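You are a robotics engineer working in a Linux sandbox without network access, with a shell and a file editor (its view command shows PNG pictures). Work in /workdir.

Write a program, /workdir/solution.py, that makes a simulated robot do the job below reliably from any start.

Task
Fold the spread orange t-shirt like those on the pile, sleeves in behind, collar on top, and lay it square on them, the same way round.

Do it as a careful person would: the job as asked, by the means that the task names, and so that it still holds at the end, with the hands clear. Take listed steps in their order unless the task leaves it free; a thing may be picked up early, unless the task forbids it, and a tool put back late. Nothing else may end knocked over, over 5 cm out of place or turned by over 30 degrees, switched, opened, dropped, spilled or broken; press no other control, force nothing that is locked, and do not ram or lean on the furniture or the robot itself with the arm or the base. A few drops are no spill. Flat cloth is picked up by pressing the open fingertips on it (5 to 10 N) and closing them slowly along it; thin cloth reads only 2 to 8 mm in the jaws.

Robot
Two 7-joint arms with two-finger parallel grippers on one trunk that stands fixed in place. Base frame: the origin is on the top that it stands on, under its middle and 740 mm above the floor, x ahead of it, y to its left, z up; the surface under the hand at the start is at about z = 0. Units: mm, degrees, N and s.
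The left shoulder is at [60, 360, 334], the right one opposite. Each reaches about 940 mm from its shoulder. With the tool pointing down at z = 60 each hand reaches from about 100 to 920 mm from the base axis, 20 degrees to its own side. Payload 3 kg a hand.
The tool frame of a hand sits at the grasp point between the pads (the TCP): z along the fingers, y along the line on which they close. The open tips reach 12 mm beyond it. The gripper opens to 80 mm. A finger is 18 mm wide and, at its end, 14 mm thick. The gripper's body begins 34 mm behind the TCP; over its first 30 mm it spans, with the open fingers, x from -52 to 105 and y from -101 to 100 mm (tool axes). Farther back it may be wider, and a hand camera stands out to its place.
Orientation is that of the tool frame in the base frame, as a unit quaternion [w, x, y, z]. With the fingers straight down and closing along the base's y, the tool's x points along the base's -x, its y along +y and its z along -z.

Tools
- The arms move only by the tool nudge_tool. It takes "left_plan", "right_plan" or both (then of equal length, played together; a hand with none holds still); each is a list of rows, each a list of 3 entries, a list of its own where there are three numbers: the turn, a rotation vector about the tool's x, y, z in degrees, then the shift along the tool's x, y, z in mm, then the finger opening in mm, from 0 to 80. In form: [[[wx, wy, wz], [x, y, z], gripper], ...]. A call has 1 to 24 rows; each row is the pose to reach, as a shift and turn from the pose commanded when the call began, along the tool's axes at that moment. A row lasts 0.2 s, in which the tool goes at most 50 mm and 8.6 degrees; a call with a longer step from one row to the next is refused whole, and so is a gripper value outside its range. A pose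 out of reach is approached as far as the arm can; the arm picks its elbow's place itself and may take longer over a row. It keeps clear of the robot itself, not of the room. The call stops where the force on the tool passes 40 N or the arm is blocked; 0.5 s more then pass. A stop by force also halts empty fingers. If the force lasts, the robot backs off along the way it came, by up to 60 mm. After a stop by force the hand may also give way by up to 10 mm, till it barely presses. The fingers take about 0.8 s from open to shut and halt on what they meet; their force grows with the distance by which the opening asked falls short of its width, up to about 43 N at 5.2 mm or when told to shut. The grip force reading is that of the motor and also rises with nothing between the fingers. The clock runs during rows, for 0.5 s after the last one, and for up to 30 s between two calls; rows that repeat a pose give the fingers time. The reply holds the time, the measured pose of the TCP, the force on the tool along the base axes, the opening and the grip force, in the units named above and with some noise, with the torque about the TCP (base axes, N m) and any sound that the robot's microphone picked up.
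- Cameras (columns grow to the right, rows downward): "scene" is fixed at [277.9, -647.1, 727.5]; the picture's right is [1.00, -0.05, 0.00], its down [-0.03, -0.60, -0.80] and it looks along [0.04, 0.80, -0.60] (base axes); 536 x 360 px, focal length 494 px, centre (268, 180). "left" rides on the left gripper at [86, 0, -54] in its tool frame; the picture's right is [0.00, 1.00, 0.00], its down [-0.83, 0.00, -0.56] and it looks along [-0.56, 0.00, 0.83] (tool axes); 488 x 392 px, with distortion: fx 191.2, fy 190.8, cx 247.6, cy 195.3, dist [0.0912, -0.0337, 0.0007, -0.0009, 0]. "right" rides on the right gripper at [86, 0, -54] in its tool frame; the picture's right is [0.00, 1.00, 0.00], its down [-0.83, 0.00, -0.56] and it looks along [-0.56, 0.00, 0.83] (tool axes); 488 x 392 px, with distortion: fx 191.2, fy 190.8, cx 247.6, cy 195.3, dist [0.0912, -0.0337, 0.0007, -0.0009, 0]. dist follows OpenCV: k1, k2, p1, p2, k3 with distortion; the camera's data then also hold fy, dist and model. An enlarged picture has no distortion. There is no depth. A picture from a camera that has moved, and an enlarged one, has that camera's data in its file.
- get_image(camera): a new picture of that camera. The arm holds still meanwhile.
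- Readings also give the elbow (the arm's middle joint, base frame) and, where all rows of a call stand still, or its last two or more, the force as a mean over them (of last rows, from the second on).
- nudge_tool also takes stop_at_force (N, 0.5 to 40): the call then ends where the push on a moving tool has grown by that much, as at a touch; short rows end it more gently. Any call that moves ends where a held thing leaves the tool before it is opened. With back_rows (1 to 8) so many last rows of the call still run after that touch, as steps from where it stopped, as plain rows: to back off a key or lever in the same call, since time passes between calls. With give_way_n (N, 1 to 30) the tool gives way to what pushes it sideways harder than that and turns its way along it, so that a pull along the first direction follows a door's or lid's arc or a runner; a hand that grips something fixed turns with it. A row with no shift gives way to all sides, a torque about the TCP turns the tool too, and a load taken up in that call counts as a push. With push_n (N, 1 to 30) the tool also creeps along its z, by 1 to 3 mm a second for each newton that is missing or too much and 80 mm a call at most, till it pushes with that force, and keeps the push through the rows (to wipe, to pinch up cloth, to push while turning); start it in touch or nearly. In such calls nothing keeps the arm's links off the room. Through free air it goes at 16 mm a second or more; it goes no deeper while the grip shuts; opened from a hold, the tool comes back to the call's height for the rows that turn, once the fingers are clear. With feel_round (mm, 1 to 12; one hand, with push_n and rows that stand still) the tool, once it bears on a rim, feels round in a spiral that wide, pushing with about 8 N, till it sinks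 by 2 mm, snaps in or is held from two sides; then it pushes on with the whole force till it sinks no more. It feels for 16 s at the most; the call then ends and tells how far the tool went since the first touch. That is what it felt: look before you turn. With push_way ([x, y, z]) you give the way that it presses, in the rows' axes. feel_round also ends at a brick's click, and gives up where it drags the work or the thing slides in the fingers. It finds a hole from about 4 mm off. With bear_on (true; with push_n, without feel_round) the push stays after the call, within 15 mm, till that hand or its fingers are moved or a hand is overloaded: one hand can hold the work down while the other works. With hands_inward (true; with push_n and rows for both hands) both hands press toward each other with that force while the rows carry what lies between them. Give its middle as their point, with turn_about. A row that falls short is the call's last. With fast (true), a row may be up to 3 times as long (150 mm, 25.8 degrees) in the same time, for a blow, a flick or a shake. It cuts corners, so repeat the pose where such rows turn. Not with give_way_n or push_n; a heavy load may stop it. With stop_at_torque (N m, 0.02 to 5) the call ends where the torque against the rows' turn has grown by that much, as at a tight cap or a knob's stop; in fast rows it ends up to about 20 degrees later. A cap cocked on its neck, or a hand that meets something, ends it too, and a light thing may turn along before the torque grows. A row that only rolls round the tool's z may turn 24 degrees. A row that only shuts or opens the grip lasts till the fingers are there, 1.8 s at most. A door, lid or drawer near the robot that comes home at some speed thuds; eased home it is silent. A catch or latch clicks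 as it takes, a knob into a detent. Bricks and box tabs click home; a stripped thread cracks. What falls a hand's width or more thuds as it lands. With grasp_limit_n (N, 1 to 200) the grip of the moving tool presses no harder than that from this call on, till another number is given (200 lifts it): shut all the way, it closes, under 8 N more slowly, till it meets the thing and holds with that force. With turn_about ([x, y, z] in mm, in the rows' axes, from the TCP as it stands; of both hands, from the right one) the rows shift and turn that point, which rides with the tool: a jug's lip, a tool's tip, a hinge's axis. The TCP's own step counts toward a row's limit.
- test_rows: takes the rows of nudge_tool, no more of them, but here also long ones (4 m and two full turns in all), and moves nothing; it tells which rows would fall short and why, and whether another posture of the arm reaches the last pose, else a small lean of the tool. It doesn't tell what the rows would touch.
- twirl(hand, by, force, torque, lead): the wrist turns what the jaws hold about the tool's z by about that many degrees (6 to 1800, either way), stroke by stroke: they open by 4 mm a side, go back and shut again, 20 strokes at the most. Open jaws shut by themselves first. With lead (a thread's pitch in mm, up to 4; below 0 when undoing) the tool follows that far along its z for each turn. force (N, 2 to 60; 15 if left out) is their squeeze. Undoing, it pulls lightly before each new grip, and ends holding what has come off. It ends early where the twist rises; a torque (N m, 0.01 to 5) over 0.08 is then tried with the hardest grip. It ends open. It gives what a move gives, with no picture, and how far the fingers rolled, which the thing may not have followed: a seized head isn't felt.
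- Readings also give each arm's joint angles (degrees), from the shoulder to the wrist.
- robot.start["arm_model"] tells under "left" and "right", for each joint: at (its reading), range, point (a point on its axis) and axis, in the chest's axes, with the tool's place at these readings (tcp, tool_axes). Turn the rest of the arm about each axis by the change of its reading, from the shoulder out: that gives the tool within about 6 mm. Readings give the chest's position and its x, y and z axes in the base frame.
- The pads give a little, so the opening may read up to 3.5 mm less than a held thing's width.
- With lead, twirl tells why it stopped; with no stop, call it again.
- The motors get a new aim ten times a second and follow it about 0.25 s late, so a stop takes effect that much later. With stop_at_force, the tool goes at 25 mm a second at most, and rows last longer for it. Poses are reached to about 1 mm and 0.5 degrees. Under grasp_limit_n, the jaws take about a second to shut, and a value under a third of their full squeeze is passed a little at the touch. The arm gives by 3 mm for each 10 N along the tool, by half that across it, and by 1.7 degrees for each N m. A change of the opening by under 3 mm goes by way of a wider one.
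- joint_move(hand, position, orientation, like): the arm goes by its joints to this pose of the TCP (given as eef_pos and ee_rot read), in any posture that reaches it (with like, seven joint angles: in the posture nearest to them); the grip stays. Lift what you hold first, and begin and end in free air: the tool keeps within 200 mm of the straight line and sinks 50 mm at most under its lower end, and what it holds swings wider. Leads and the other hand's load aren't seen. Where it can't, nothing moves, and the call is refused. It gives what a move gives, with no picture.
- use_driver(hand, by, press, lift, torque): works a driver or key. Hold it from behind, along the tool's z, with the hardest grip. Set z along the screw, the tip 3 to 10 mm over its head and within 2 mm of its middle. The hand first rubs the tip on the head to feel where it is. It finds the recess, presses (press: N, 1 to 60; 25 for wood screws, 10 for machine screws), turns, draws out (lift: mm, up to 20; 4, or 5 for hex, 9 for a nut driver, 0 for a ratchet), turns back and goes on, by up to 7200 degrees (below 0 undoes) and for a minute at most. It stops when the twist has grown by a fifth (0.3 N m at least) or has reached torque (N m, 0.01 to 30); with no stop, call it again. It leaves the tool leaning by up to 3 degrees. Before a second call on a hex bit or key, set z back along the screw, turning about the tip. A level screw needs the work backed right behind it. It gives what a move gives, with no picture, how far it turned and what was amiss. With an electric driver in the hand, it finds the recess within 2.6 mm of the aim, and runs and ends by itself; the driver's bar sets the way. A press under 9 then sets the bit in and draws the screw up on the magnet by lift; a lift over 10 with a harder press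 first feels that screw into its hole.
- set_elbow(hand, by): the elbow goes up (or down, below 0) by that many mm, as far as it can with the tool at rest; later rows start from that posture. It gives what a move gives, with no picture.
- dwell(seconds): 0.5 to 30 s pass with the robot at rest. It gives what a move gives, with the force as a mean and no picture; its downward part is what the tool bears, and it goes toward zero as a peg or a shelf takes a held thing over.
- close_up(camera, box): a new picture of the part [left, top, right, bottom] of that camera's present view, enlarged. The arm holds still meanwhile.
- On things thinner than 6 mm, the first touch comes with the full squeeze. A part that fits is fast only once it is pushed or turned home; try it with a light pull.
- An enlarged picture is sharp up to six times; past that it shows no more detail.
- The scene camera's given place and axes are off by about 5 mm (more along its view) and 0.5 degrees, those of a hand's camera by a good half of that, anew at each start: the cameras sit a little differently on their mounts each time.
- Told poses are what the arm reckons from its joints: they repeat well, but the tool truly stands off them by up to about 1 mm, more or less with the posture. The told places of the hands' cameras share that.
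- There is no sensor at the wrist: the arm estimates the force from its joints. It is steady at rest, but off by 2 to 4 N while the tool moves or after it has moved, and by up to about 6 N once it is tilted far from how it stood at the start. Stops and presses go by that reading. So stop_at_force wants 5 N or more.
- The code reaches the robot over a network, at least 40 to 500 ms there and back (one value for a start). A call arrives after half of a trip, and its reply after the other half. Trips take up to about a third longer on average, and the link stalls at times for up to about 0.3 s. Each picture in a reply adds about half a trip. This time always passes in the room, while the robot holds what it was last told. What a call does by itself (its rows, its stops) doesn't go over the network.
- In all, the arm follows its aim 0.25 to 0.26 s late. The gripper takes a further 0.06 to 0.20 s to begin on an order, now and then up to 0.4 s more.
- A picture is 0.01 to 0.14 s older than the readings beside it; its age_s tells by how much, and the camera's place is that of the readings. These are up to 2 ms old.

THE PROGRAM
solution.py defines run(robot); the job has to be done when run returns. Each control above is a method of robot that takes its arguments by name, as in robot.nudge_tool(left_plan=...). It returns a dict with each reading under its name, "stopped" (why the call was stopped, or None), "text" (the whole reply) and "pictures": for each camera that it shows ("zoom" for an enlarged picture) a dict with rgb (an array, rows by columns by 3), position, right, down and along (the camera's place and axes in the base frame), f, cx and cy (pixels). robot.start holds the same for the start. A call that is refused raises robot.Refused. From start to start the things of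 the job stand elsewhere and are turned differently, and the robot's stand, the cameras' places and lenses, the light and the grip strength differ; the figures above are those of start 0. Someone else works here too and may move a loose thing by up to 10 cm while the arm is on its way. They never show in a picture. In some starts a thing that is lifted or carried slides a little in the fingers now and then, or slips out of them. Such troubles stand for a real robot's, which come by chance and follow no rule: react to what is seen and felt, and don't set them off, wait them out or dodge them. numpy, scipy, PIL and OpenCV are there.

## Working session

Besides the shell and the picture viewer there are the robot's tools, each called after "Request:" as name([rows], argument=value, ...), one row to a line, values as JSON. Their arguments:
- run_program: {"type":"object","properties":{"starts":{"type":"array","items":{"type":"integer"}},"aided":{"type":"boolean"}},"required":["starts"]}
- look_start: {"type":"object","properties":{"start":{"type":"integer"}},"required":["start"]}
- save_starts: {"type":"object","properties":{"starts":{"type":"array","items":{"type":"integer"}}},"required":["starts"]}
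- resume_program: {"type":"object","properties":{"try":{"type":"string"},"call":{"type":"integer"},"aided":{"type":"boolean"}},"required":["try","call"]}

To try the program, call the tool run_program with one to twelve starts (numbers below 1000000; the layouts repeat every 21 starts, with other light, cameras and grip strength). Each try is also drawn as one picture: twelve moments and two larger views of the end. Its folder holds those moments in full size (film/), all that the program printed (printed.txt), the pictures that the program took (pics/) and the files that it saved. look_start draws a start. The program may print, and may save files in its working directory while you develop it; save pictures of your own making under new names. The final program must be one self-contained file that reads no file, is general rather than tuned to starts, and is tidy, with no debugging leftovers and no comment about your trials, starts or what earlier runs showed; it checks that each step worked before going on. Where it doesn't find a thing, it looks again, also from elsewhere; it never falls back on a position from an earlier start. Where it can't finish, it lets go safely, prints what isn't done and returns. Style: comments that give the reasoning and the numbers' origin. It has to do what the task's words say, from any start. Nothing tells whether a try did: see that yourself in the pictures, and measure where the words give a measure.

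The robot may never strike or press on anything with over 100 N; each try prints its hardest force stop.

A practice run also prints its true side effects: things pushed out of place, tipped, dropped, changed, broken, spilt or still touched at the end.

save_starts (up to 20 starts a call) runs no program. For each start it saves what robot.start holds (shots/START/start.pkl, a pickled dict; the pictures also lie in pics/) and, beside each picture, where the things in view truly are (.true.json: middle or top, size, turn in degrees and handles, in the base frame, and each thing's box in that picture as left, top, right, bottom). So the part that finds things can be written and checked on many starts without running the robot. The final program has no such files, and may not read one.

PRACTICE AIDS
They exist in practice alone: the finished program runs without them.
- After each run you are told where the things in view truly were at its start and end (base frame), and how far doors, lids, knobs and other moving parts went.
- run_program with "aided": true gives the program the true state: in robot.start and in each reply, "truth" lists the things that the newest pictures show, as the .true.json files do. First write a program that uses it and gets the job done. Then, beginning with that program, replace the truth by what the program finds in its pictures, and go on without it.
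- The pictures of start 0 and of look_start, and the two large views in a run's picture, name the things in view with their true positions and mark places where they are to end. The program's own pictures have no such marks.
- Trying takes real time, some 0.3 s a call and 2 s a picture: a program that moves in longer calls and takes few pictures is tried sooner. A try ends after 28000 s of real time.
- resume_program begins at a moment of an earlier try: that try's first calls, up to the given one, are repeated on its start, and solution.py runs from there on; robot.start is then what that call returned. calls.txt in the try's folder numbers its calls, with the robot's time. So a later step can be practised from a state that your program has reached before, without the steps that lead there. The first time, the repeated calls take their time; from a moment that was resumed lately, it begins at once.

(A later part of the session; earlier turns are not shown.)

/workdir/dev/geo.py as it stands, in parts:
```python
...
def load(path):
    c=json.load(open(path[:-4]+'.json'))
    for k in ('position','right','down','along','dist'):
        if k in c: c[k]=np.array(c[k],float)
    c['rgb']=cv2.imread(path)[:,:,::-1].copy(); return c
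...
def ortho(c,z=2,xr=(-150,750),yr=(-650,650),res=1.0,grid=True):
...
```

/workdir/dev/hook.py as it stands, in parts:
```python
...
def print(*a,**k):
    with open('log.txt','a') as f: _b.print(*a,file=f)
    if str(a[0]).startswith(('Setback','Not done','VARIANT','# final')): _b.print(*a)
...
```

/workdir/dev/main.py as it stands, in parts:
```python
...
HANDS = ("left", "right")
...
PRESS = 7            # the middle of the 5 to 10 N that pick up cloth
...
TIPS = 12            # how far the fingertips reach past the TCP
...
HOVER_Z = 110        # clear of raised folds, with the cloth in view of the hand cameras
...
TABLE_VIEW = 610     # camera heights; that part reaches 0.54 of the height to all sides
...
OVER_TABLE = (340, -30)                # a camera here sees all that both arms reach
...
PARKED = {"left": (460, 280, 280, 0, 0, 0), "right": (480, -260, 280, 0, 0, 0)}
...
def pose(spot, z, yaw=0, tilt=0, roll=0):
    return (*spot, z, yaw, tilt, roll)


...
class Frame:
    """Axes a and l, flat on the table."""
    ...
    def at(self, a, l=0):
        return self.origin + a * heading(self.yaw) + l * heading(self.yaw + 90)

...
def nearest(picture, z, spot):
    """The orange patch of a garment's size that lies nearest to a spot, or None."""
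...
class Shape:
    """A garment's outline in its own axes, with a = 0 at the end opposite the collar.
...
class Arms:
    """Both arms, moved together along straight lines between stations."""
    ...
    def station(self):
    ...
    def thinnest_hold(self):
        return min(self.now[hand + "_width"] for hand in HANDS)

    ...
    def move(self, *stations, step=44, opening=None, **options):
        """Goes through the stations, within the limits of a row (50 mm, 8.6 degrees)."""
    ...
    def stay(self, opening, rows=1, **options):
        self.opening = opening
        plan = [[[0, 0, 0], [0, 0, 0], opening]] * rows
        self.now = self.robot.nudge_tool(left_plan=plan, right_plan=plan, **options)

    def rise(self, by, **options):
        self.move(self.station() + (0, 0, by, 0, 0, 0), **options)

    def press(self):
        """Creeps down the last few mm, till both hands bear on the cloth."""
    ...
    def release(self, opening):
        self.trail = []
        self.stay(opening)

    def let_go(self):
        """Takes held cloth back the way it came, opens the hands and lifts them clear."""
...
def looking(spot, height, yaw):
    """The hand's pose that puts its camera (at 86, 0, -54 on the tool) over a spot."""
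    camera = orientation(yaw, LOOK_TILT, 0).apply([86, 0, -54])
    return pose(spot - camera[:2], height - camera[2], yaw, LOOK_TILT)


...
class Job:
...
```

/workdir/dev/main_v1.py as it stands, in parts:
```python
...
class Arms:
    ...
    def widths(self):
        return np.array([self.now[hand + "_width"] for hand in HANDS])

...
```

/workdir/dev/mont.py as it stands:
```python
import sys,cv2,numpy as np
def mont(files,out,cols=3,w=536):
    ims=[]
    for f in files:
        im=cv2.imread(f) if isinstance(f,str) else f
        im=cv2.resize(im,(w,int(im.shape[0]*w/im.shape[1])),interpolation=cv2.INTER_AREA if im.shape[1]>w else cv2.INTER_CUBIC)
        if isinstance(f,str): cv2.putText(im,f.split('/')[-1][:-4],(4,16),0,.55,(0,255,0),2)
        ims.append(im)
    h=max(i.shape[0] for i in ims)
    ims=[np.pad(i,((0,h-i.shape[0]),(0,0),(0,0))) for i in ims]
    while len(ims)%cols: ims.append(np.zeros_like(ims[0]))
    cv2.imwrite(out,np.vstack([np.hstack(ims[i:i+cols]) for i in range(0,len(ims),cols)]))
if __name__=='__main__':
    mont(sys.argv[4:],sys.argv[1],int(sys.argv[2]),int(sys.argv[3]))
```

```bash
cd /workdir && python3 - <<'E'
import glob,re
for d in sorted(glob.glob('runs/04[4-9]_start*'))+['runs/037_start1018']:
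    try: L=[l.split() for l in open(d+'/calls.txt')]
    except: continue
    t=[float(l[1]) for l in L]; n=[l[3] for l in L]
    # segments between images
    segs=[];cur=[]
    for i in range(1,len(L)):
        if n[i]=='get_image': segs.append(cur);cur=[]
        elif n[i]=='nudge_tool': cur.append(round(t[i]-t[i-1],1))
    folds=[s for s in segs if len(s)>=8][:2]
    print(d[5:],*[s[:-5] for s in folds])
E
```

```text
044_start1102 [1.5, 1.3, 5.6] [2.2, 1.2, 5.6]
044_start1104 [1.5, 1.3, 5.7] [1.6, 1.4, 5.7]
044_start1107 [1.6, 1.3, 1.3] [2.1, 1.3, 2.1]
044_start1108 [1.3, 1.3, 2.5] [1.3, 1.1, 1.6]
044_start1109 [1.3, 1.2, 5.6] [1.9, 1.9, 5.5]
044_start1110 [1.6, 1.4, 5.8] [1.6, 1.4, 5.7]
044_start1111 [1.7, 1.4, 2.0] [1.7, 1.7, 1.4, 5.8]
044_start1112 [1.5, 1.3, 5.7] [1.8, 1.3, 1.3, 1.9]
045_start2000 [1.5, 1.2, 1.3] [1.5, 1.3, 5.7]
045_start2001 [1.8, 1.6, 2.1] [1.9, 1.8, 5.9]
045_start2002 [1.3, 1.1, 5.6] [1.5, 1.2, 5.5]
045_start2003 [1.3, 1.7, 1.8] [1.4, 1.2, 5.6]
045_start2004 [2.0, 1.8, 2.6] [2.1, 1.7, 2.4]
045_start2005 [1.5, 1.2, 2.0] [2.1, 1.2, 2.6]
045_start2006 [1.5, 1.4, 1.9] [1.6, 1.3, 1.4, 1.7]
045_start2007 [1.5, 1.4, 5.7] [1.7, 1.4, 1.3]
045_start2008 [1.8, 1.3, 6.3] [1.7, 1.3, 5.8]
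045_start2009 [2.0, 1.2, 5.6] [1.3, 1.2, 5.6]
045_start2010 [1.6, 1.4, 5.7] [1.6, 1.3, 2.0]
045_start2011 [1.4, 1.3, 2.2] [1.6, 1.2, 1.9]
046_start2012 [1.7, 1.4, 5.8] [1.6, 2.0, 2.2]
046_start2013 [1.8, 1.5, 6.0] [1.9, 1.5, 6.0]
046_start2014 [1.3, 1.2, 1.9] [1.3, 1.2, 1.9]
046_start2015 [1.3, 1.2, 1.2] [1.4, 1.2, 1.7]
046_start2016 [1.9, 1.7, 1.6] [2.0, 1.6, 6.0]
046_start2017 [1.3, 1.1, 5.6] [1.6, 1.2, 5.5]
046_start2018 [1.5, 1.2, 5.6] [1.3, 1.2, 1.8]
046_start2019 [1.3, 1.2, 5.6] [1.3, 1.1, 1.8]
046_start2020 [1.5, 1.2, 5.6] [1.4, 1.2, 5.6]
047_start3000 [2.1, 1.3, 5.6] [1.4, 1.8, 1.7]
047_start3001 [1.6, 1.2, 5.8] [2.2, 1.3, 2.1]
047_start3002 [1.4, 1.3, 5.7] [1.4, 1.2, 5.7]
047_start3003 [1.6, 1.3, 1.3] [1.5, 1.4, 5.7]
047_start3004 [1.3, 1.2, 1.9] [1.3, 1.2, 5.6]
047_start3005 [1.3, 1.1, 1.8] [1.5, 1.1, 1.8]
047_start3006 [1.7, 1.3, 2.0] [1.6, 1.3, 1.4]
047_start3007 [1.5, 1.3, 1.8] [1.5, 1.3, 1.2, 5.7]
047_start3008 [1.2, 1.2, 5.6] [1.3, 1.2, 1.1, 5.6]
047_start3009 [1.5, 1.8, 5.7] [1.6, 1.9, 2.1]
047_start3010 [1.3, 1.2, 5.6] [2.1, 1.2, 2.5]
047_start3011 [1.4, 1.4, 5.6] [2.2, 1.7, 2.9]
048_start4000 [1.4, 1.3, 1.9] [1.6, 1.3, 5.6]
048_start4001 [1.6, 1.4, 5.7] [1.6, 1.4, 5.8]
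048_start4002 [1.7, 1.4, 5.8] [1.6, 1.4, 5.9]
048_start4003 [1.4, 1.1, 5.6] [1.3, 1.7, 5.6]
048_start4004 [1.8, 1.4, 5.9] [1.9, 1.5, 1.5]
048_start4005 [1.7, 1.3, 2.3] [1.4, 1.4, 2.1]
048_start4006 [1.4, 1.3, 5.7] [1.5, 1.3, 1.9]
048_start4007 [1.4, 1.2, 5.7] [1.5, 1.2, 5.7]
048_start4008 [1.8, 1.5, 2.4] [1.8, 1.5, 2.2]
048_start4009 [1.5, 1.1, 1.8] [1.4, 1.1, 5.2]
048_start4010 [1.4, 1.3, 5.6] [1.6, 1.3, 2.1]
048_start4011 [1.3, 1.1, 1.2] [1.4, 1.2, 5.5]
049_start4012 [1.8, 1.6, 5.9] [2.7, 1.5, 1.6, 5.9]
049_start4013 [1.5, 1.2, 1.9] [1.5, 1.2, 5.7]
049_start4014 [1.4, 1.3, 1.8] [1.6, 1.2, 1.8]
049_start4015 [1.4, 1.1, 2.0] [1.5, 1.1, 5.6]
049_start4016 [1.4, 1.2, 5.5] [1.3, 1.2, 5.6]
049_start4017 [2.0, 1.2, 1.9] [1.3, 1.1, 2.2]
049_start4018 [1.3, 1.2, 5.7] [1.4, 2.0, 5.6]
049_start4019 [2.3, 1.3, 5.7] [2.3, 1.3, 1.9]
049_start4020 [1.4, 1.2, 5.6] [1.3, 1.8, 5.6]
037_start1018 [1.8, 1.4, 2.8] [1.6, 1.5, 1.5, 5.8]
```

```bash
cd /workdir && cat > dev/e10.py <<'E'


def dev_run(robot):
    A = Arms(robot); A.opening = 0
    _b.print(robot.start['text'])
    def snap():
        robot.close_up(camera='scene', box=[100, 60, 440, 290])
        robot.get_image(camera='left'); robot.get_image(camera='right')
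    snap()
    s = A.station()
    d = s[1, :2] - s[0, :2]; yaw = np.degrees(np.arctan2(d[1], d[0]))
    frame = Frame(s[0, :2], yaw); ends = 0, np.linalg.norm(d); side = 1; l = 0; flap = 168
    def hands(inward, z, taut=1.5):
        return [pose(frame.at(a + out * taut, l - side * inward), z, frame.yaw, tilt)
                for a, out, tilt in zip(ends, (-1, 1), (5, 0))]
    A.move(hands(15, 50), hands(flap - 12, flap + 18), step=25); _b.print(A.now['text']); snap()
    A.move(hands(flap - 44, flap - 11), step=18); snap()
    A.move(hands((flap - 44 + 5) / 2, (flap - 11 + 36) / 2), step=18); snap()
    A.move(hands(5, 36), hands(-3, 28), step=18); snap()
    A.release(30); A.rise(55)
    Job(robot)
    A.move([PARKED['left'], looking(np.array(OVER_TABLE, float), TABLE_VIEW, 0)], opening=80)
    robot.get_image(camera='right')
E
cat dev/main.py dev/hook.py dev/e10.py > solution.py
```

```text
(no output)
```

Request:
resume_program(try="049_start4020", call=42, aided=true)

```text
start 4020: the program ran to its end; ended at 98 s after 23 calls; force stops 0; side effects: none; picture: runs/050_start4020/film.png
truly, at the start (base frame, mm): spread orange t-shirt middle [302.0, -63.0, 2.0], its own corners (two of the hem, then the upper outer ends) [[60.0, 143.0, 2.0], [27.0, -220.0, 3.0], [403.0, -348.0, 3.0], [454.0, 199.0, 3.0]], the middle of its top edge [525.0, -84.0, 2.0], 100% lying open
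truly, at the end (base frame, mm): spread orange t-shirt middle [399.0, -58.0, 9.0], its own corners (two of the hem, then the upper outer ends) [[141.0, -25.0, 2.0], [145.0, -82.0, 2.0], [521.0, 16.0, 1.0], [515.0, -84.0, 5.0]], the middle of its top edge [616.0, -44.0, 2.0], 50% lying open; folded orange t-shirt middle [437.0, 446.0, 31.0], turned 91.0 degrees; folded orange t-shirt middle [440.0, 442.0, 10.0], turned 89.0 degrees
t: 82.5
left_eef_pos: [150.3, 30.3, 15.0]
left_ee_rot: [-0.042, 0.004, 0.999, -0.002]
left_contact_force: [0.3, 0.0, 7.3]
left_torque: [0.24, -0.09, 0.02]
left_width: 2.2
left_grasp_force: 31.1
left_joint angles: [51.1, 19.6, 15.0, 161.3, -20.1, 1.6, 84.9]
left_elbow: [156.9, 206.0, 604.9]
right_eef_pos: [587.9, 28.0, 14.7]
right_ee_rot: [0.002, 0.003, 1.0, 0.003]
right_contact_force: [0.4, 0.7, 7.0]
right_torque: [-0.07, -0.01, -0.08]
right_width: 7.0
right_grasp_force: 3.4
right_joint angles: [20.6, 47.6, 16.5, 99.9, -21.2, 35.1, 49.7]
right_elbow: [319.8, -237.2, 489.0]
left joints allow a turn about the tool's z of: [330.0, -100.0]
right joints allow a turn about the tool's z of: [110.0, -280.0]
chest position: [-0.1, -0.0, 334.0]
chest axes: [[1.0, 0.0, 0.0002], [0.0, 1.0, 0.0], [-0.0002, 0.0, 1.0]]
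t: 85.7
left_eef_pos: [148.3, -125.0, 184.3]
left_ee_rot: [-0.046, 0.004, 0.999, -0.001]
left_contact_force: [-1.7, -1.3, 0.4]
left_torque: [0.25, -0.02, -0.15]
left_width: 2.2
left_grasp_force: 30.8
left_joint angles: [33.2, 6.1, 45.2, 137.4, 1.4, 39.3, 76.6]
left_elbow: [104.9, 261.1, 642.0]
right_eef_pos: [587.1, -128.5, 182.3]
right_ee_rot: [0.0, 0.004, 1.0, -0.002]
right_contact_force: [0.5, 0.5, -1.8]
right_torque: [0.07, -0.01, -0.04]
right_width: 3.8
right_grasp_force: 30.7
right_joint angles: [2.5, 17.2, 21.8, 121.0, -9.5, 43.5, 30.7]
right_elbow: [224.9, -321.9, 613.1]
left joints allow a turn about the tool's z of: [330.0, -40.0]
right joints allow a turn about the tool's z of: [90.0, -270.0]
chest position: [-0.0, -0.0, 334.0]
chest axes: [[1.0, -0.0001, 0.0], [0.0001, 1.0, 0.0], [0.0, 0.0, 1.0]]
```

```bash
cd /workdir && cp dev/main.py solution.py && ls runs/050_start4020/pics | grep png; python3 - <<'E'
import sys; sys.path.insert(0,'dev')
from mont import mont
import glob
fs=sorted(glob.glob('runs/050_start4020/pics/*.png'))
fs=[f for f in fs if 'zoom' in f or 'left' in f or 'right' in f]
print(fs)
mont(fs[-16:],'dev/m.png',3,536)
E
```

```text
057_zoom.png
058_left.png
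059_right.png
061_zoom.png
062_left.png
063_right.png
065_zoom.png
067_left.png
068_right.png
070_zoom.png
071_left.png
072_right.png
074_zoom.png
075_left.png
076_right.png
081_right.png
['runs/050_start4020/pics/057_zoom.png', 'runs/050_start4020/pics/058_left.png', 'runs/050_start4020/pics/059_right.png', 'runs/050_start4020/pics/061_zoom.png', 'runs/050_start4020/pics/062_left.png', 'runs/050_start4020/pics/063_right.png', 'runs/050_start4020/pics/065_zoom.png', 'runs/050_start4020/pics/067_left.png', 'runs/050_start4020/pics/068_right.png', 'runs/050_start4020/pics/070_zoom.png', 'runs/050_start4020/pics/071_left.png', 'runs/050_start4020/pics/072_right.png', 'runs/050_start4020/pics/074_zoom.png', 'runs/050_start4020/pics/075_left.png', 'runs/050_start4020/pics/076_right.png', 'runs/050_start4020/pics/081_right.png']
```

View /workdir/dev/m.png

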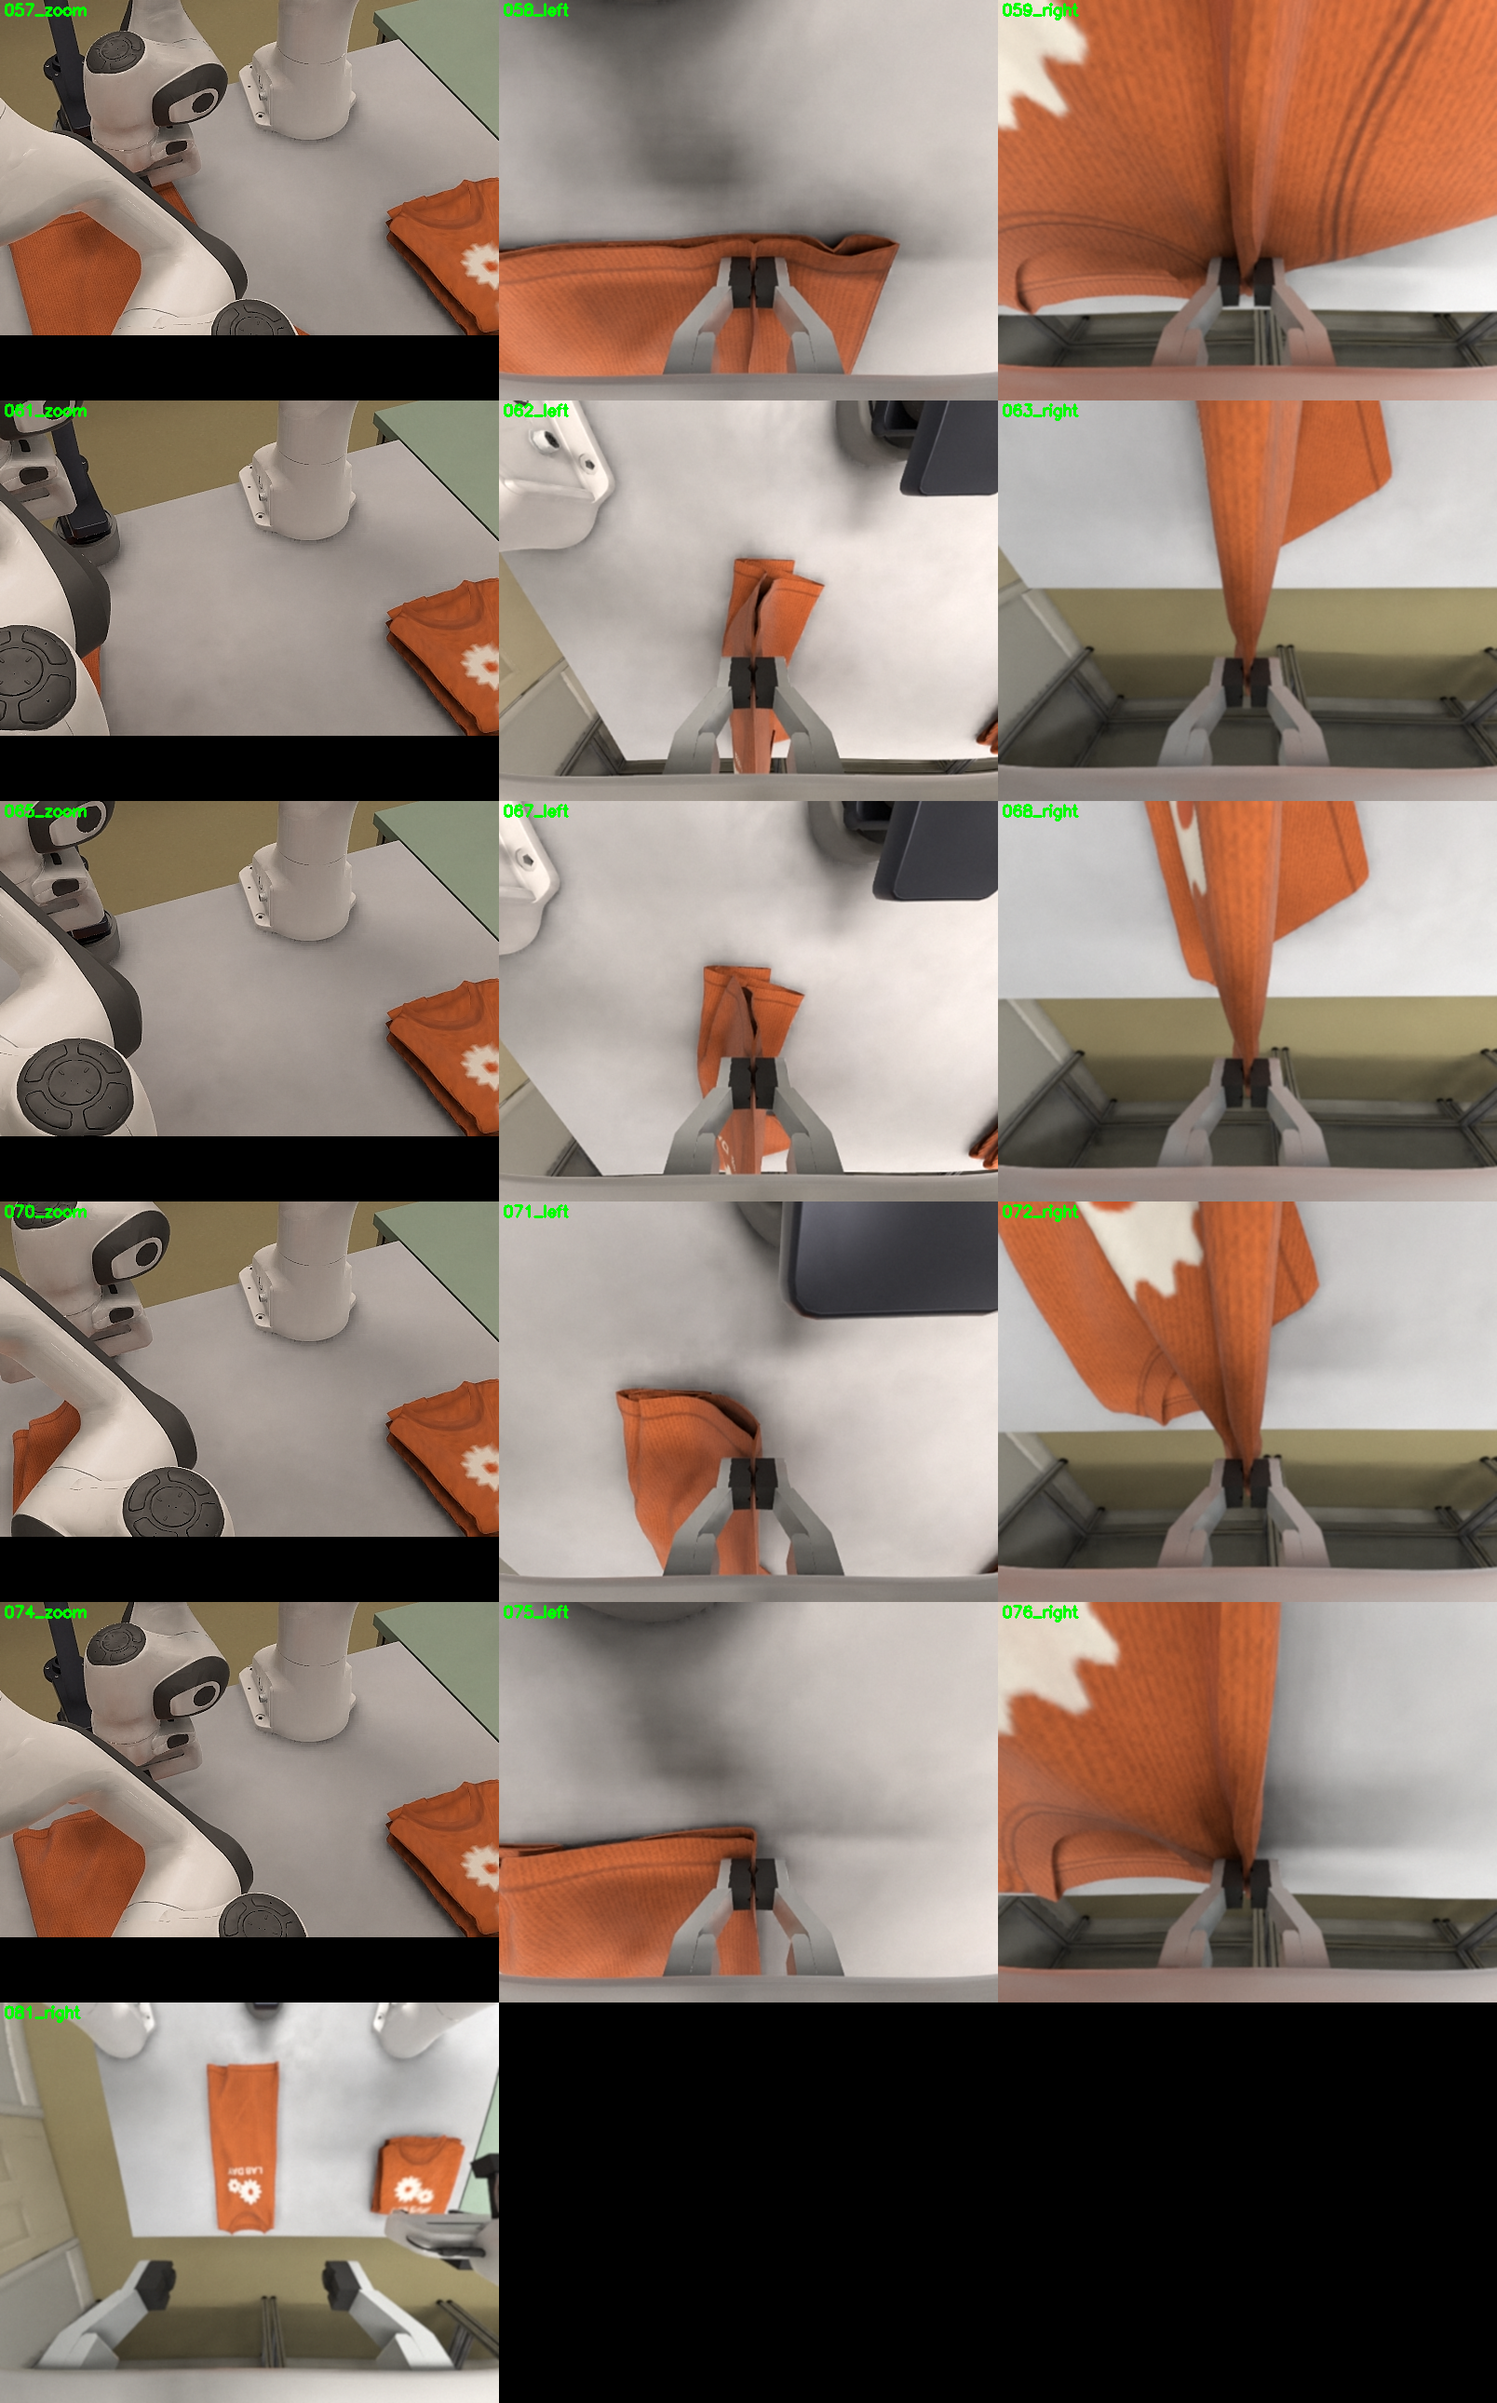

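```bash
cd /workdir && python3 - <<'E'
import glob,re,numpy as np
rows=[]
for f in sorted(glob.glob('runs/*/log.txt'))+sorted(glob.glob('runs/*/printed.txt')):
    L=[l for l in open(f) if re.match(r'\[\d+\] rows=',l)]
    R=[]
    for l in L:
        m=re.findall(r'\[(-?\d+), (-?\d+), (-?\d+)\] F(-?[\d.]+) w(-?[\d.]+) g(-?[\d.]+)',l)
        if len(m)==2: R.append((' P ' in l,np.array(m,float)))
    k=0
    for i in range(1,len(R)-1):
        if R[i][0] and 25<R[i-1][1][0,4]<45 and R[i][1][:,4].max()<20:
            k+=1
            rows.append((f.split('/')[1],k,R[i-1][1][:,3],R[i][1][:,3],R[i][1][:,4],R[i][1][:,5],R[i+1][1][:,4],R[i+1][1][:,5],R[i][1][:,2]))
print(len(rows))
import collections
for k in (1,2):
    for h in (0,1):
        w=np.array([r[6][h] for r in rows if r[1]==k]); print(k,h,sorted(collections.Counter(np.round(w,1).tolist()).items()))
print()
for r in rows:
    if r[6].min()<2.95 or abs(r[4]-r[6]).max()>0.5: print(*r)
E
```

```text
233
1 0 [(3.0, 1), (3.1, 6), (3.2, 7), (3.3, 13), (3.4, 6), (3.5, 12), (3.6, 12), (3.7, 6), (3.8, 13), (3.9, 5), (4.0, 8), (4.1, 1), (4.2, 6), (4.3, 1), (4.4, 3), (4.6, 1), (4.8, 10), (5.0, 2), (5.1, 3), (5.3, 1), (5.7, 1)]
1 1 [(2.7, 1), (2.8, 2), (2.9, 4), (3.0, 11), (3.1, 18), (3.2, 11), (3.3, 7), (3.4, 15), (3.5, 8), (3.6, 13), (3.7, 3), (3.8, 6), (3.9, 5), (4.0, 2), (4.1, 3), (4.2, 1), (4.3, 1), (4.6, 3), (4.8, 1), (5.0, 3)]
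2 0 [(2.0, 1), (2.2, 1), (2.6, 1), (3.1, 3), (3.2, 5), (3.3, 6), (3.4, 13), (3.5, 15), (3.6, 16), (3.7, 4), (3.8, 4), (3.9, 7), (4.0, 8), (4.1, 3), (4.2, 4), (4.4, 5), (4.5, 1), (4.7, 1), (4.8, 5), (4.9, 3), (5.0, 4), (5.1, 2), (5.3, 1), (5.4, 1), (5.5, 1)]
2 1 [(3.1, 3), (3.2, 10), (3.3, 7), (3.4, 17), (3.5, 18), (3.6, 18), (3.7, 2), (3.8, 6), (3.9, 6), (4.0, 6), (4.1, 2), (4.2, 6), (4.3, 5), (4.4, 5), (4.5, 1), (4.6, 1), (4.8, 2)]

019_start329 1 [8.7 7.6] [7.6 7.4] [6.  3.4] [ 2.2 21.2] [3.9 3.4] [20.8 20.8] [15. 14.]
019_start331 2 [6.7 7.7] [5.1 7.6] [4.2 5.6] [4.1 3.6] [4.  3.7] [ 3.3 28. ] [15. 15.]
019_start332 1 [8.  8.1] [7. 7.] [5.5 3.4] [ 2.5 20. ] [3.2 3.4] [29. 20.] [15. 14.]
019_start333 1 [6.4 4.4] [7.3 7.2] [4.  2.9] [11.9 43.5] [4.  2.9] [12.5 43.6] [15. 14.]
019_start338 1 [7.9 8.8] [7.  6.9] [4.4 6.2] [13.2  2.7] [4.4 3.4] [13.2 21.7] [15. 15.]
022_start342 1 [8.6 6.6] [6.7 6.6] [5.7 3.4] [ 5.2 40.8] [3.4 3.4] [40.4 41.5] [15. 15.]
024_start351 2 [5.9 7. ] [3.8 6.2] [3.2 4.7] [44.5  4.6] [3.2 3.2] [44.1 44.5] [15. 15.]
024_start353 2 [10.6  8. ] [6.5 7.6] [5.7 3.3] [ 3.  32.2] [3.6 3.3] [31.8 31.6] [15. 15.]
024_start359 2 [6.4 7.2] [5.8 7.8] [2.2 3.8] [29.5 11.6] [2.2 3.8] [30.  11.7] [15. 14.]
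024_start360 1 [8.3 6.6] [7.1 8.9] [5.1 3.3] [ 4.6 26.6] [3.3 3.3] [38.3 27. ] [15. 14.]
024_start361 1 [4.4 8.9] [6.9 7. ] [3.8 6.5] [19.4  2.5] [3.8 3.1] [19.5 28.4] [15. 15.]
024_start362 2 [7.9 6.4] [2.6 7.1] [3.6 7. ] [24.1  3.1] [3.6 3.4] [23.7 23.6] [15. 15.]
025_start364 1 [9.8 9.1] [6.3 5.5] [5.1 2.7] [ 6.4 34. ] [5.1 2.7] [ 5.7 34. ] [15. 16.]
025_start367 1 [6.  7.2] [7.  6.9] [3.3 2.9] [43.  43.1] [3.3 2.9] [42.8 43.2] [15. 14.]
025_start367 2 [6.6 5.9] [6.3 7.1] [3.3 4.6] [43.1  4.5] [3.3 3.3] [43.  43.2] [15. 14.]
025_start369 1 [6.6 4.6] [7.2 7.4] [3.2 2.8] [30.6 37.2] [3.2 2.8] [30.4 37. ] [15. 15.]
025_start374 2 [7.  8.3] [6.7 6.8] [5.5 3.3] [ 4.4 27.8] [3.5 3.3] [36.9 27.1] [15. 15.]
026_start376 2 [36.1  6. ] [2.5 1.7] [15.8  5.9] [0.8 1.6] [3.4 3.4] [39.6 40.4] [16. 16.]
026_start378 2 [13.9  6.9] [3.5 8.4] [4.  6.1] [26.1  3.4] [4.  3.6] [25.8 26.7] [16. 15.]
026_start381 1 [6.1 5.4] [6.9 7.1] [6.1 4.3] [ 3.2 18.8] [3.8 4.1] [21.2 18.7] [15. 15.]
026_start386 1 [9.7 8.9] [6.5 7.6] [3.1 3. ] [39.  41.4] [3.1 2.9] [39.  41.2] [15. 15.]
030_start411 1 [6.2 8.9] [6.9 8.7] [7.8 7.8] [2.  2.2] [4.  3.4] [18.7 17.2] [16. 15.]
030_start414 1 [4.3 7.4] [6.  6.6] [3.8 4.5] [26.5  3.3] [3.8 3.1] [26.6 34.2] [16. 14.]
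030_start422 1 [8.9 7.6] [7.7 6.2] [4.4 6.5] [16.   3.4] [4.2 3.6] [16.3 23.1] [15. 15.]
032_start411 1 [9.4 9.8] [7.3 7.5] [4.2 7.6] [19.7  2.5] [4.2 3.4] [19.9 18.5] [16. 15.]
032_start422 1 [10.2  8.4] [6.6 7.4] [3.9 6.5] [23.   3.4] [3.9 3.9] [23.4 23.7] [15. 15.]
032_start436 2 [6.5 7. ] [7.2 6.8] [2.6 3.6] [39.9 26.8] [2.6 3.6] [40.  26.8] [16. 14.]
032_start441 1 [7.6 8. ] [6.1 6.8] [3.6 3. ] [38.6 40. ] [3.6 2.8] [38.8 39.8] [16. 15.]
043_start1100 2 [7.7 6.8] [2.6 6.3] [3.8 5.5] [22.9  2.6] [3.8 3.6] [22.9 24.1] [16. 15.]
043_start1101 1 [7.5 7.3] [7.1 7.2] [4.  5.3] [21.8  2.9] [4.  3.3] [22.  21.9] [15. 14.]
043_start1101 2 [8.1 7.2] [7.2 7. ] [5.1 6.8] [5.6 3.8] [5.1 3.5] [ 4.7 21.6] [15. 14.]
043_start1105 1 [9.  6.5] [8.2 7. ] [5.6 3. ] [ 4.2 31.5] [3.3 3. ] [36.9 31.5] [15. 15.]
043_start1106 2 [5.5 7.9] [3.9 7.6] [4.  7.1] [22.5  2.2] [4.  3.6] [22.  20.2] [15. 14.]
044_start1102 1 [7.  6.5] [6.6 7.2] [3.4 6.1] [24.9  3.1] [3.4 3.4] [24.8 25.8] [15. 15.]
044_start1104 1 [7.  5.9] [7.2 7.1] [3.6 4.6] [29.2  3. ] [3.6 3.1] [29.1 28.7] [15. 14.]
044_start1109 1 [7.5 8.3] [5.8 8. ] [3.8 2.9] [12.3 35.8] [3.8 2.9] [12.5 35.3] [15. 15.]
016_start118 2 [7.4 5.5] [5.8 7.8] [4.4 5.2] [6.4 4.2] [4.4 3.3] [ 6.5 41.6] [15. 14.]
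016_start131 1 [8.2 6.9] [6.9 6.7] [4.7 3.4] [ 4.2 36.1] [3.2 3.4] [36.3 36.4] [15. 14.]
018_start315 2 [3.8 7.9] [7.3 5.1] [5.6 3.6] [ 3.4 33.6] [3.6 3.6] [33.8 34.5] [16. 14.]
018_start323 1 [8.4 8. ] [6.8 9.1] [3.8 7.2] [24.1  2.4] [3.8 3.8] [23.7 24.1] [16. 14.]
018_start323 2 [5.2 9.4] [6.8 7.4] [5.  5.3] [5.5 2.7] [4.8 3.4] [ 5.3 23.5] [15. 14.]
018_start324 1 [6.3 4.6] [7.  8.7] [6.2 3.1] [ 3.9 26.1] [3.5 3.1] [31.2 26.1] [16. 15.]
018_start325 2 [4.2 6.2] [6.1 5.2] [2.  3.3] [38.4 42.7] [2.  3.3] [38.3 43.4] [15. 14.]
018_start326 1 [6.8 9.2] [7.5 6.2] [7.3 3.7] [ 3.3 29. ] [3.2 3.7] [28.9 28.8] [15. 15.]
```

```bash
cd /workdir && python3 dev/edges.py runs/018_start325 runs/024_start359 runs/032_start436 runs/025_start364 runs/025_start369 runs/032_start441; python3 dev/strips.py runs/018_start325 runs/024_start359 runs/032_start436 runs/025_start364 runs/025_start369 runs/032_start441 runs/037_start1018 > /dev/null
python3 - <<'E'
import glob,re,numpy as np,collections
rows=[]
for f in sorted(glob.glob('runs/*/log.txt'))+sorted(glob.glob('runs/*/printed.txt')):
    L=[l for l in open(f) if re.match(r'\[\d+\] rows=',l)]
    R=[]
    for l in L:
        m=re.findall(r'\[(-?\d+), (-?\d+), (-?\d+)\] F(-?[\d.]+) w(-?[\d.]+) g(-?[\d.]+)',l)
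        if len(m)==2: R.append((' P ' in l,np.array(m,float),l.split()[0]))
    for i in range(1,len(R)-1):
        if R[i][0] and 70<R[i-1][1][0,4]<78 and R[i][1][:,4].max()<40:
            rows.append((f.split('/')[1],R[i][1][:,4],R[i][1][:,5],R[i+1][1][:,4]))
        if R[i][0] and 25<R[i-1][1][0,4]<45 and R[i][1][:,4].max()<20 and R[i+1][1][0,4]<2.8: print('thin',f,R[i][2])
print(len(rows))
for h in (0,1):
    print('at once',sorted(collections.Counter(np.round([r[1][h] for r in rows]).tolist()).items()))
    print('settled',sorted(collections.Counter(np.round([r[3][h] for r in rows]).tolist()).items()))
for r in rows:
    if r[3].min()<6.5: print(*r)
E
for d in 018_start325 024_start359 032_start436; do echo $d; sed -n 28,48p runs/$d/calls.txt | tr '\n' ';'; echo; done
```

```text
018_start325 flap 163 right [ 8  9  7 10] left [205 212 209 201] logo l 94 -> 106 logo width ratio 0.988 a 6 0
024_start359 flap 166 right [13  9 15 18] left [208 210 208 211] logo l 99 -> 113 logo width ratio 0.904 a 5 2
032_start436 flap 172 right [ 7 10 12 12] left [215 217 214 216] logo l 103 -> 115 logo width ratio 0.999 a 0 1
025_start364 flap 173 right [ 6  9 16 19] left [210 213 212 215] logo l 102 -> 115 logo width ratio 0.987 a 0 2
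025_start369 flap 168 right [ 9 11 17 19] left [211 212 211 215] logo l 99 -> 113 logo width ratio 0.996 a 0 1
032_start441 flap 169 right [12 13 13 14] left [213 218 217 217] logo l 100 -> 115 logo width ratio 0.991 a 0 1
thin runs/024_start359/log.txt [43]
thin runs/032_start436/log.txt [43]
thin runs/018_start325/printed.txt [45]
111
at once [(6.0, 3), (7.0, 64), (8.0, 37), (9.0, 7)]
settled [(6.0, 5), (7.0, 69), (8.0, 32), (9.0, 5)]
at once [(4.0, 1), (6.0, 3), (7.0, 41), (8.0, 52), (9.0, 12), (10.0, 2)]
settled [(4.0, 1), (6.0, 3), (7.0, 47), (8.0, 50), (9.0, 9), (10.0, 1)]
022_start349 [6.6 8.4] [34.6 34.1] [6.3 8.4]
024_start359 [7.7 6.1] [21.2 23.3] [7.7 6.1]
025_start369 [6.8 6.4] [26.2 30.2] [6.8 6.4]
032_start428 [6.7 6.3] [33.6 36.1] [6.7 6.3]
032_start441 [6.4 6.8] [32.4 27.5] [6.4 6.8]
044_start1112 [6.4 6.9] [34.  36.8] [6.4 6.7]
018_start325 [8.2 4.3] [ 7.9 43.3] [8.2 4.3]
018_start325
28 49.3 s get_image;29 53.2 s nudge_tool;30 53.4 s get_image;31 55.1 s nudge_tool;32 56.4 s nudge_tool;33 57.8 s nudge_tool;34 63.5 s nudge_tool;35 66.5 s nudge_tool;36 70.4 s nudge_tool;37 71.6 s nudge_tool;38 72.7 s nudge_tool;39 76.2 s nudge_tool;40 76.5 s get_image;41 80.0 s nudge_tool;42 80.2 s get_image;43 81.8 s nudge_tool;44 83.1 s nudge_tool;45 85.3 s nudge_tool;46 88.2 s nudge_tool;47 92.0 s nudge_tool;48 93.3 s nudge_tool;
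024_start359
28 46.7 s get_image;29 48.0 s nudge_tool;30 49.3 s nudge_tool;31 50.5 s nudge_tool;32 52.3 s nudge_tool;33 55.0 s nudge_tool;34 58.6 s nudge_tool;35 59.8 s nudge_tool;36 60.8 s nudge_tool;37 64.1 s nudge_tool;38 64.1 s get_image;39 67.4 s nudge_tool;40 67.5 s get_image;41 68.8 s nudge_tool;42 70.0 s nudge_tool;43 75.6 s nudge_tool;44 78.3 s nudge_tool;45 81.7 s nudge_tool;46 82.8 s nudge_tool;47 83.8 s nudge_tool;48 86.8 s nudge_tool;
032_start436
28 48.8 s get_image;29 50.3 s nudge_tool;30 51.5 s nudge_tool;31 53.4 s nudge_tool;32 56.2 s nudge_tool;33 59.8 s nudge_tool;34 65.4 s nudge_tool;35 66.4 s nudge_tool;36 69.6 s nudge_tool;37 69.7 s get_image;38 72.9 s nudge_tool;39 73.0 s get_image;40 74.5 s nudge_tool;41 75.7 s nudge_tool;42 76.9 s nudge_tool;43 78.8 s nudge_tool;44 81.6 s nudge_tool;45 85.2 s nudge_tool;46 86.4 s nudge_tool;47 87.4 s nudge_tool;48 90.6 s nudge_tool;
```

View /workdir/dev/m.png

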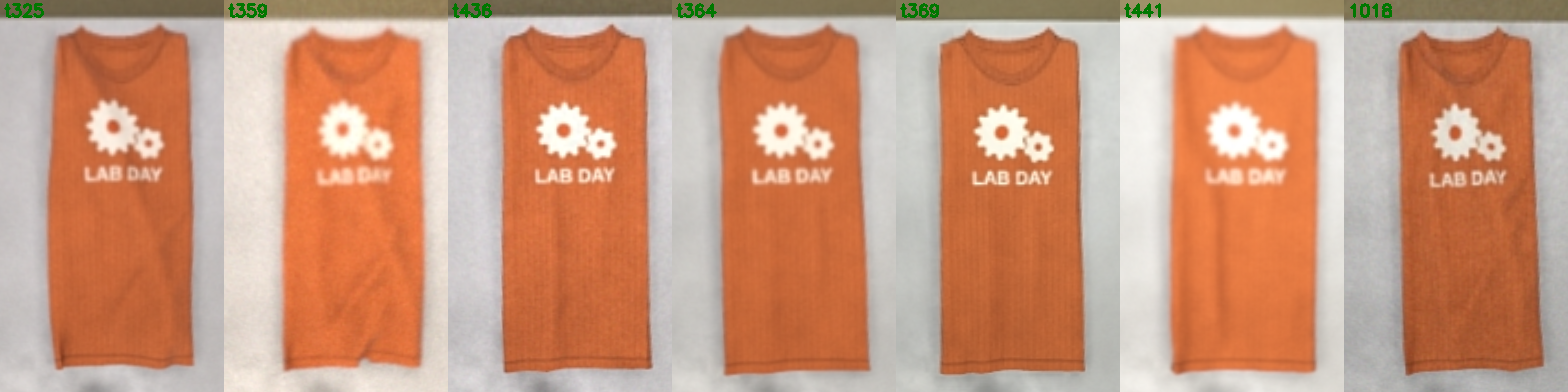

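```bash
cd /workdir && cat > dev/e11.py <<'E'


def dev_run(robot):
    A = Arms(robot); A.opening = 0
    def show(tag):
        A.now = robot.dwell(seconds=0.5)
        _b.print(tag, *[(A.now[h + '_width'], A.now[h + '_grasp_force'], A.now[h + '_contact_force'][2], A.now[h + '_eef_pos']) for h in HANDS])
    show('first')
    s = A.station()
    d = s[1, :2] - s[0, :2]; yaw = np.degrees(np.arctan2(d[1], d[0]))
    frame = Frame(s[0, :2], yaw); ends = 0, np.linalg.norm(d); side = 1; l = 0; flap = 167
    def hands(inward, z, taut=1.5):
        return [pose(frame.at(a + out * taut, l - side * inward), z, frame.yaw, tilt)
                for a, out, tilt in zip(ends, (-1, 1), (5, 0))]
    last = 36
    for bite in BITES:
        A.stay(last, push_n=PRESS); A.let_go()
        A.move(hands(0, HOVER_Z, 0), opening=bite); robot.get_image(camera='left')
        A.move(hands(0, TIPS + 3.5, 0)); A.press(); A.stay(0, push_n=PRESS); show(f'bite {bite}')
        last = bite
        if A.thinnest_hold() > 2.5: break
    A.move(hands(15, 50), hands(flap - 12, flap + 18), step=25)
    A.move(hands(flap - 44, flap - 11), hands(5, 36), hands(-3, 28), step=18)
    A.release(30); A.rise(55)
    A.move([PARKED['left'], looking(np.array(OVER_TABLE, float), TABLE_VIEW, 0)], opening=80)
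    g = nearest(robot.get_image(camera='right')['pictures']['right'], 4, np.array(OVER_TABLE, float))
    _b.print(Shape(g, 0).widths.round()[::4])
E
(cat dev/main.py dev/hook.py dev/e11.py; echo "BITES=(36,44,52)") > solution.py
```

```text
(no output)
```

Request:
resume_program(try="049_start4020", call=42)

```text
start 4020: the program ran to its end; ended at 128 s after 25 calls; force stops 0; side effects: none; picture: runs/051_start4020/film.png
truly, at the start (base frame, mm): spread orange t-shirt middle [302.0, -63.0, 2.0], its own corners (two of the hem, then the upper outer ends) [[60.0, 143.0, 2.0], [27.0, -220.0, 3.0], [403.0, -348.0, 3.0], [454.0, 199.0, 3.0]], the middle of its top edge [525.0, -84.0, 2.0], 100% lying open
truly, at the end (base frame, mm): spread orange t-shirt middle [395.0, -43.0, 7.0], its own corners (two of the hem, then the upper outer ends) [[132.0, -5.0, 2.0], [142.0, -71.0, 1.0], [520.0, 28.0, 1.0], [514.0, -100.0, 5.0]], the middle of its top edge [615.0, -34.0, 2.0], 51% lying open; folded orange t-shirt middle [437.0, 446.0, 31.0], turned 91.0 degrees; folded orange t-shirt middle [440.0, 442.0, 10.0], turned 89.0 degrees
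first (2.2, 31.3, 7.3, [150.3, 30.2, 15.0]) (7.0, 3.9, 7.1, [587.9, 28.0, 14.7])
bite 36 (2.2, 31.1, 7.3, [150.3, 29.5, 15.4]) (5.4, 4.8, 7.0, [588.5, 28.6, 14.7])
bite 44 (3.5, 31.0, 3.3, [150.3, 30.1, 15.7]) (4.2, 9.5, 6.7, [588.6, 28.6, 14.8])
[193. 192. 190. 187. 185. 185. 186.]
```

Request:
resume_program(try="037_start1018", call=43)

```text
start 1018: the program ran to its end; ended at 121 s after 16 calls; force stops 1, the hardest at 40 N; side effects: none; picture: runs/052_start1018/film.png
truly, at the start (base frame, mm): spread orange t-shirt middle [343.0, -13.0, 2.0], its own corners (two of the hem, then the upper outer ends) [[75.0, 157.0, 2.0], [93.0, -207.0, 3.0], [483.0, -280.0, 3.0], [456.0, 268.0, 3.0]], the middle of its top edge [567.0, -2.0, 2.0], 100% lying open; folded orange t-shirt middle [437.0, 446.0, 31.0], turned 91.0 degrees; folded orange t-shirt middle [440.0, 442.0, 10.0], turned 89.0 degrees
truly, at the end (base frame, mm): spread orange t-shirt middle [392.0, -48.0, 7.0], its own corners (two of the hem, then the upper outer ends) [[132.0, -18.0, 2.0], [139.0, -78.0, 1.0], [517.0, 17.0, 1.0], [513.0, -102.0, 5.0]], the middle of its top edge [611.0, -40.0, 2.0], 53% lying open; folded orange t-shirt middle [437.0, 446.0, 31.0], turned 91.0 degrees; folded orange t-shirt middle [440.0, 442.0, 10.0], turned 89.0 degrees
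first (2.3, 10.8, 21.8, [145.5, 31.7, 14.7]) (3.5, 35.5, 7.7, [581.5, 33.2, 14.7])
bite 36 (2.7, 30.2, 1.1, [146.0, 30.9, 15.6]) (4.7, 3.7, 0.9, [582.1, 34.2, 15.3])
[198. 195. 195. 196. 193. 195. 194.]
```

Request:
resume_program(try="024_start359", call=43)

```text
start 359: the program ran to its end; ended at 101 s after 16 calls; force stops 0; side effects: none; picture: runs/053_start359/film.png
truly, at the start (base frame, mm): spread orange t-shirt middle [322.0, -18.0, 2.0], its own corners (two of the hem, then the upper outer ends) [[46.0, 138.0, 2.0], [81.0, -225.0, 3.0], [475.0, -279.0, 3.0], [421.0, 267.0, 3.0]], the middle of its top edge [545.0, 4.0, 2.0], 100% lying open; folded orange t-shirt middle [437.0, 446.0, 31.0], turned 91.0 degrees; folded orange t-shirt middle [440.0, 442.0, 10.0], turned 89.0 degrees
truly, at the end (base frame, mm): spread orange t-shirt middle [390.0, -47.0, 7.0], its own corners (two of the hem, then the upper outer ends) [[127.0, 22.0, 2.0], [138.0, -84.0, 1.0], [515.0, 21.0, 1.0], [507.0, -89.0, 5.0]], the middle of its top edge [610.0, -37.0, 2.0], 53% lying open; folded orange t-shirt middle [437.0, 446.0, 31.0], turned 91.0 degrees; folded orange t-shirt middle [440.0, 442.0, 10.0], turned 89.0 degrees
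first (2.2, 29.8, 5.5, [145.8, 39.1, 15.6]) (3.8, 11.3, 5.9, [580.9, 34.7, 14.6])
bite 36 (3.8, 30.1, 6.6, [146.4, 39.0, 15.3]) (5.1, 4.7, 7.3, [581.5, 34.5, 14.4])
[205. 205. 201. 196. 193. 194. 191.]
```

```bash
cd /workdir && cp dev/main.py solution.py; cut -c1-230 runs/052_start1018/log.txt; python3 - <<'E'
import sys; sys.path.insert(0,'dev')
from geo import *
import glob
ims=[]
for d in ['050_start4020','051_start4020','052_start1018','053_start359']:
    c=load(sorted(glob.glob(f'runs/{d}/pics/*_right.png'))[-1])
    im=ortho(c,4,(100,660),(-190,130),res=1,grid=False); cv2.putText(im,d,(4,16),0,.55,(0,120,0),2); ims.append(im)
cv2.imwrite('dev/m.png',np.hstack(ims))
E
```

```text
[2] rows=1 P t=92.5 real=22  | [145, 32, 15] F5.4 w35.9 g0.1 J[51, 20, 17, 162, -14, 1, 81] | [582, 33, 15] F6.7 w36.3 g0.0 J[21, 48, 17, 100, -22, 35, 51]
[3] rows=1  t=93.5 real=28  | [145, 32, 15] F6.0 w35.9 g0.1 J[51, 20, 17, 162, -14, 1, 81] | [582, 33, 15] F6.6 w36.3 g0.0 J[21, 48, 17, 100, -22, 35, 51]
[4] rows=2  t=94.7 real=34  | [145, 33, 73] F-1.8 w36.7 g0.1 J[24, 6, 49, 166, 6, 12, 68] | [581, 32, 72] F1.6 w36.3 g0.2 J[19, 41, 19, 103, -19, 40, 49]
[5] rows=1  t=95.9 real=35  | [145, 30, 110] F0.0 w36.7 g0.0 J[23, -8, 57, 165, 29, 24, 53] | [582, 33, 110] F1.2 w36.3 g0.0 J[18, 36, 20, 103, -18, 44, 48]
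[7] rows=3  t=98.0 real=40  | [145, 32, 16] F2.6 w36.7 g0.0 J[50, 20, 16, 162, -25, 2, 89] | [581, 34, 15] F2.9 w36.3 g0.0 J[22, 47, 16, 100, -21, 36, 50]
[8] rows=3 P t=100.0 real=50  | [146, 31, 15] F6.5 w35.9 g0.0 J[50, 20, 15, 161, -25, 2, 90] | [582, 34, 15] F6.0 w36.7 g0.2 J[22, 48, 16, 100, -21, 36, 50]
[9] rows=1 P t=105.9 real=89  | [146, 31, 15] F6.2 w2.7 g30.5 J[51, 20, 15, 161, -25, 1, 90] | [582, 34, 15] F7.1 w5.1 g5.1 J[22, 48, 16, 100, -21, 36, 50]
[11] rows=10  t=110.5 real=126  | [144, -123, 184] F-0.6 w2.7 g30.4 J[30, 6, 49, 138, 0, 39, 78] | [583, -123, 184] F0.8 w3.5 g34.8 J[3, 17, 22, 121, -9, 43, 30]
[12] rows=14  t=114.2 real=153  | [144, 35, 28] F0.9 w2.7 g30.1 J[45, 17, 21, 163, -24, 4, 90] | [583, 37, 28] F0.8 w3.5 g35.1 J[21, 46, 17, 100, -21, 37, 50]
[13] rows=1  t=115.6 real=166  | [144, 35, 28] F-0.1 w29.6 g0.0 J[45, 17, 21, 163, -24, 4, 90] | [583, 37, 28] F0.9 w30.4 g0.1 J[21, 46, 17, 100, -21, 37, 50]
[14] rows=2  t=116.9 real=172  | [144, 34, 83] F-0.8 w29.6 g0.1 J[13, 2, 62, 166, 10, 14, 66] | [583, 37, 83] F0.7 w30.4 g0.1 J[20, 40, 19, 102, -18, 41, 48]
[15] rows=12  t=120.1 real=174  | [460, 281, 281] F-1.1 w80.0 g0.0 J[-8, -22, 19, 148, 9, 53, 4] | [408, -31, 534] F1.2 w80.0 g0.2 J[10, -5, 27, 92, 13, 106, 38]
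```

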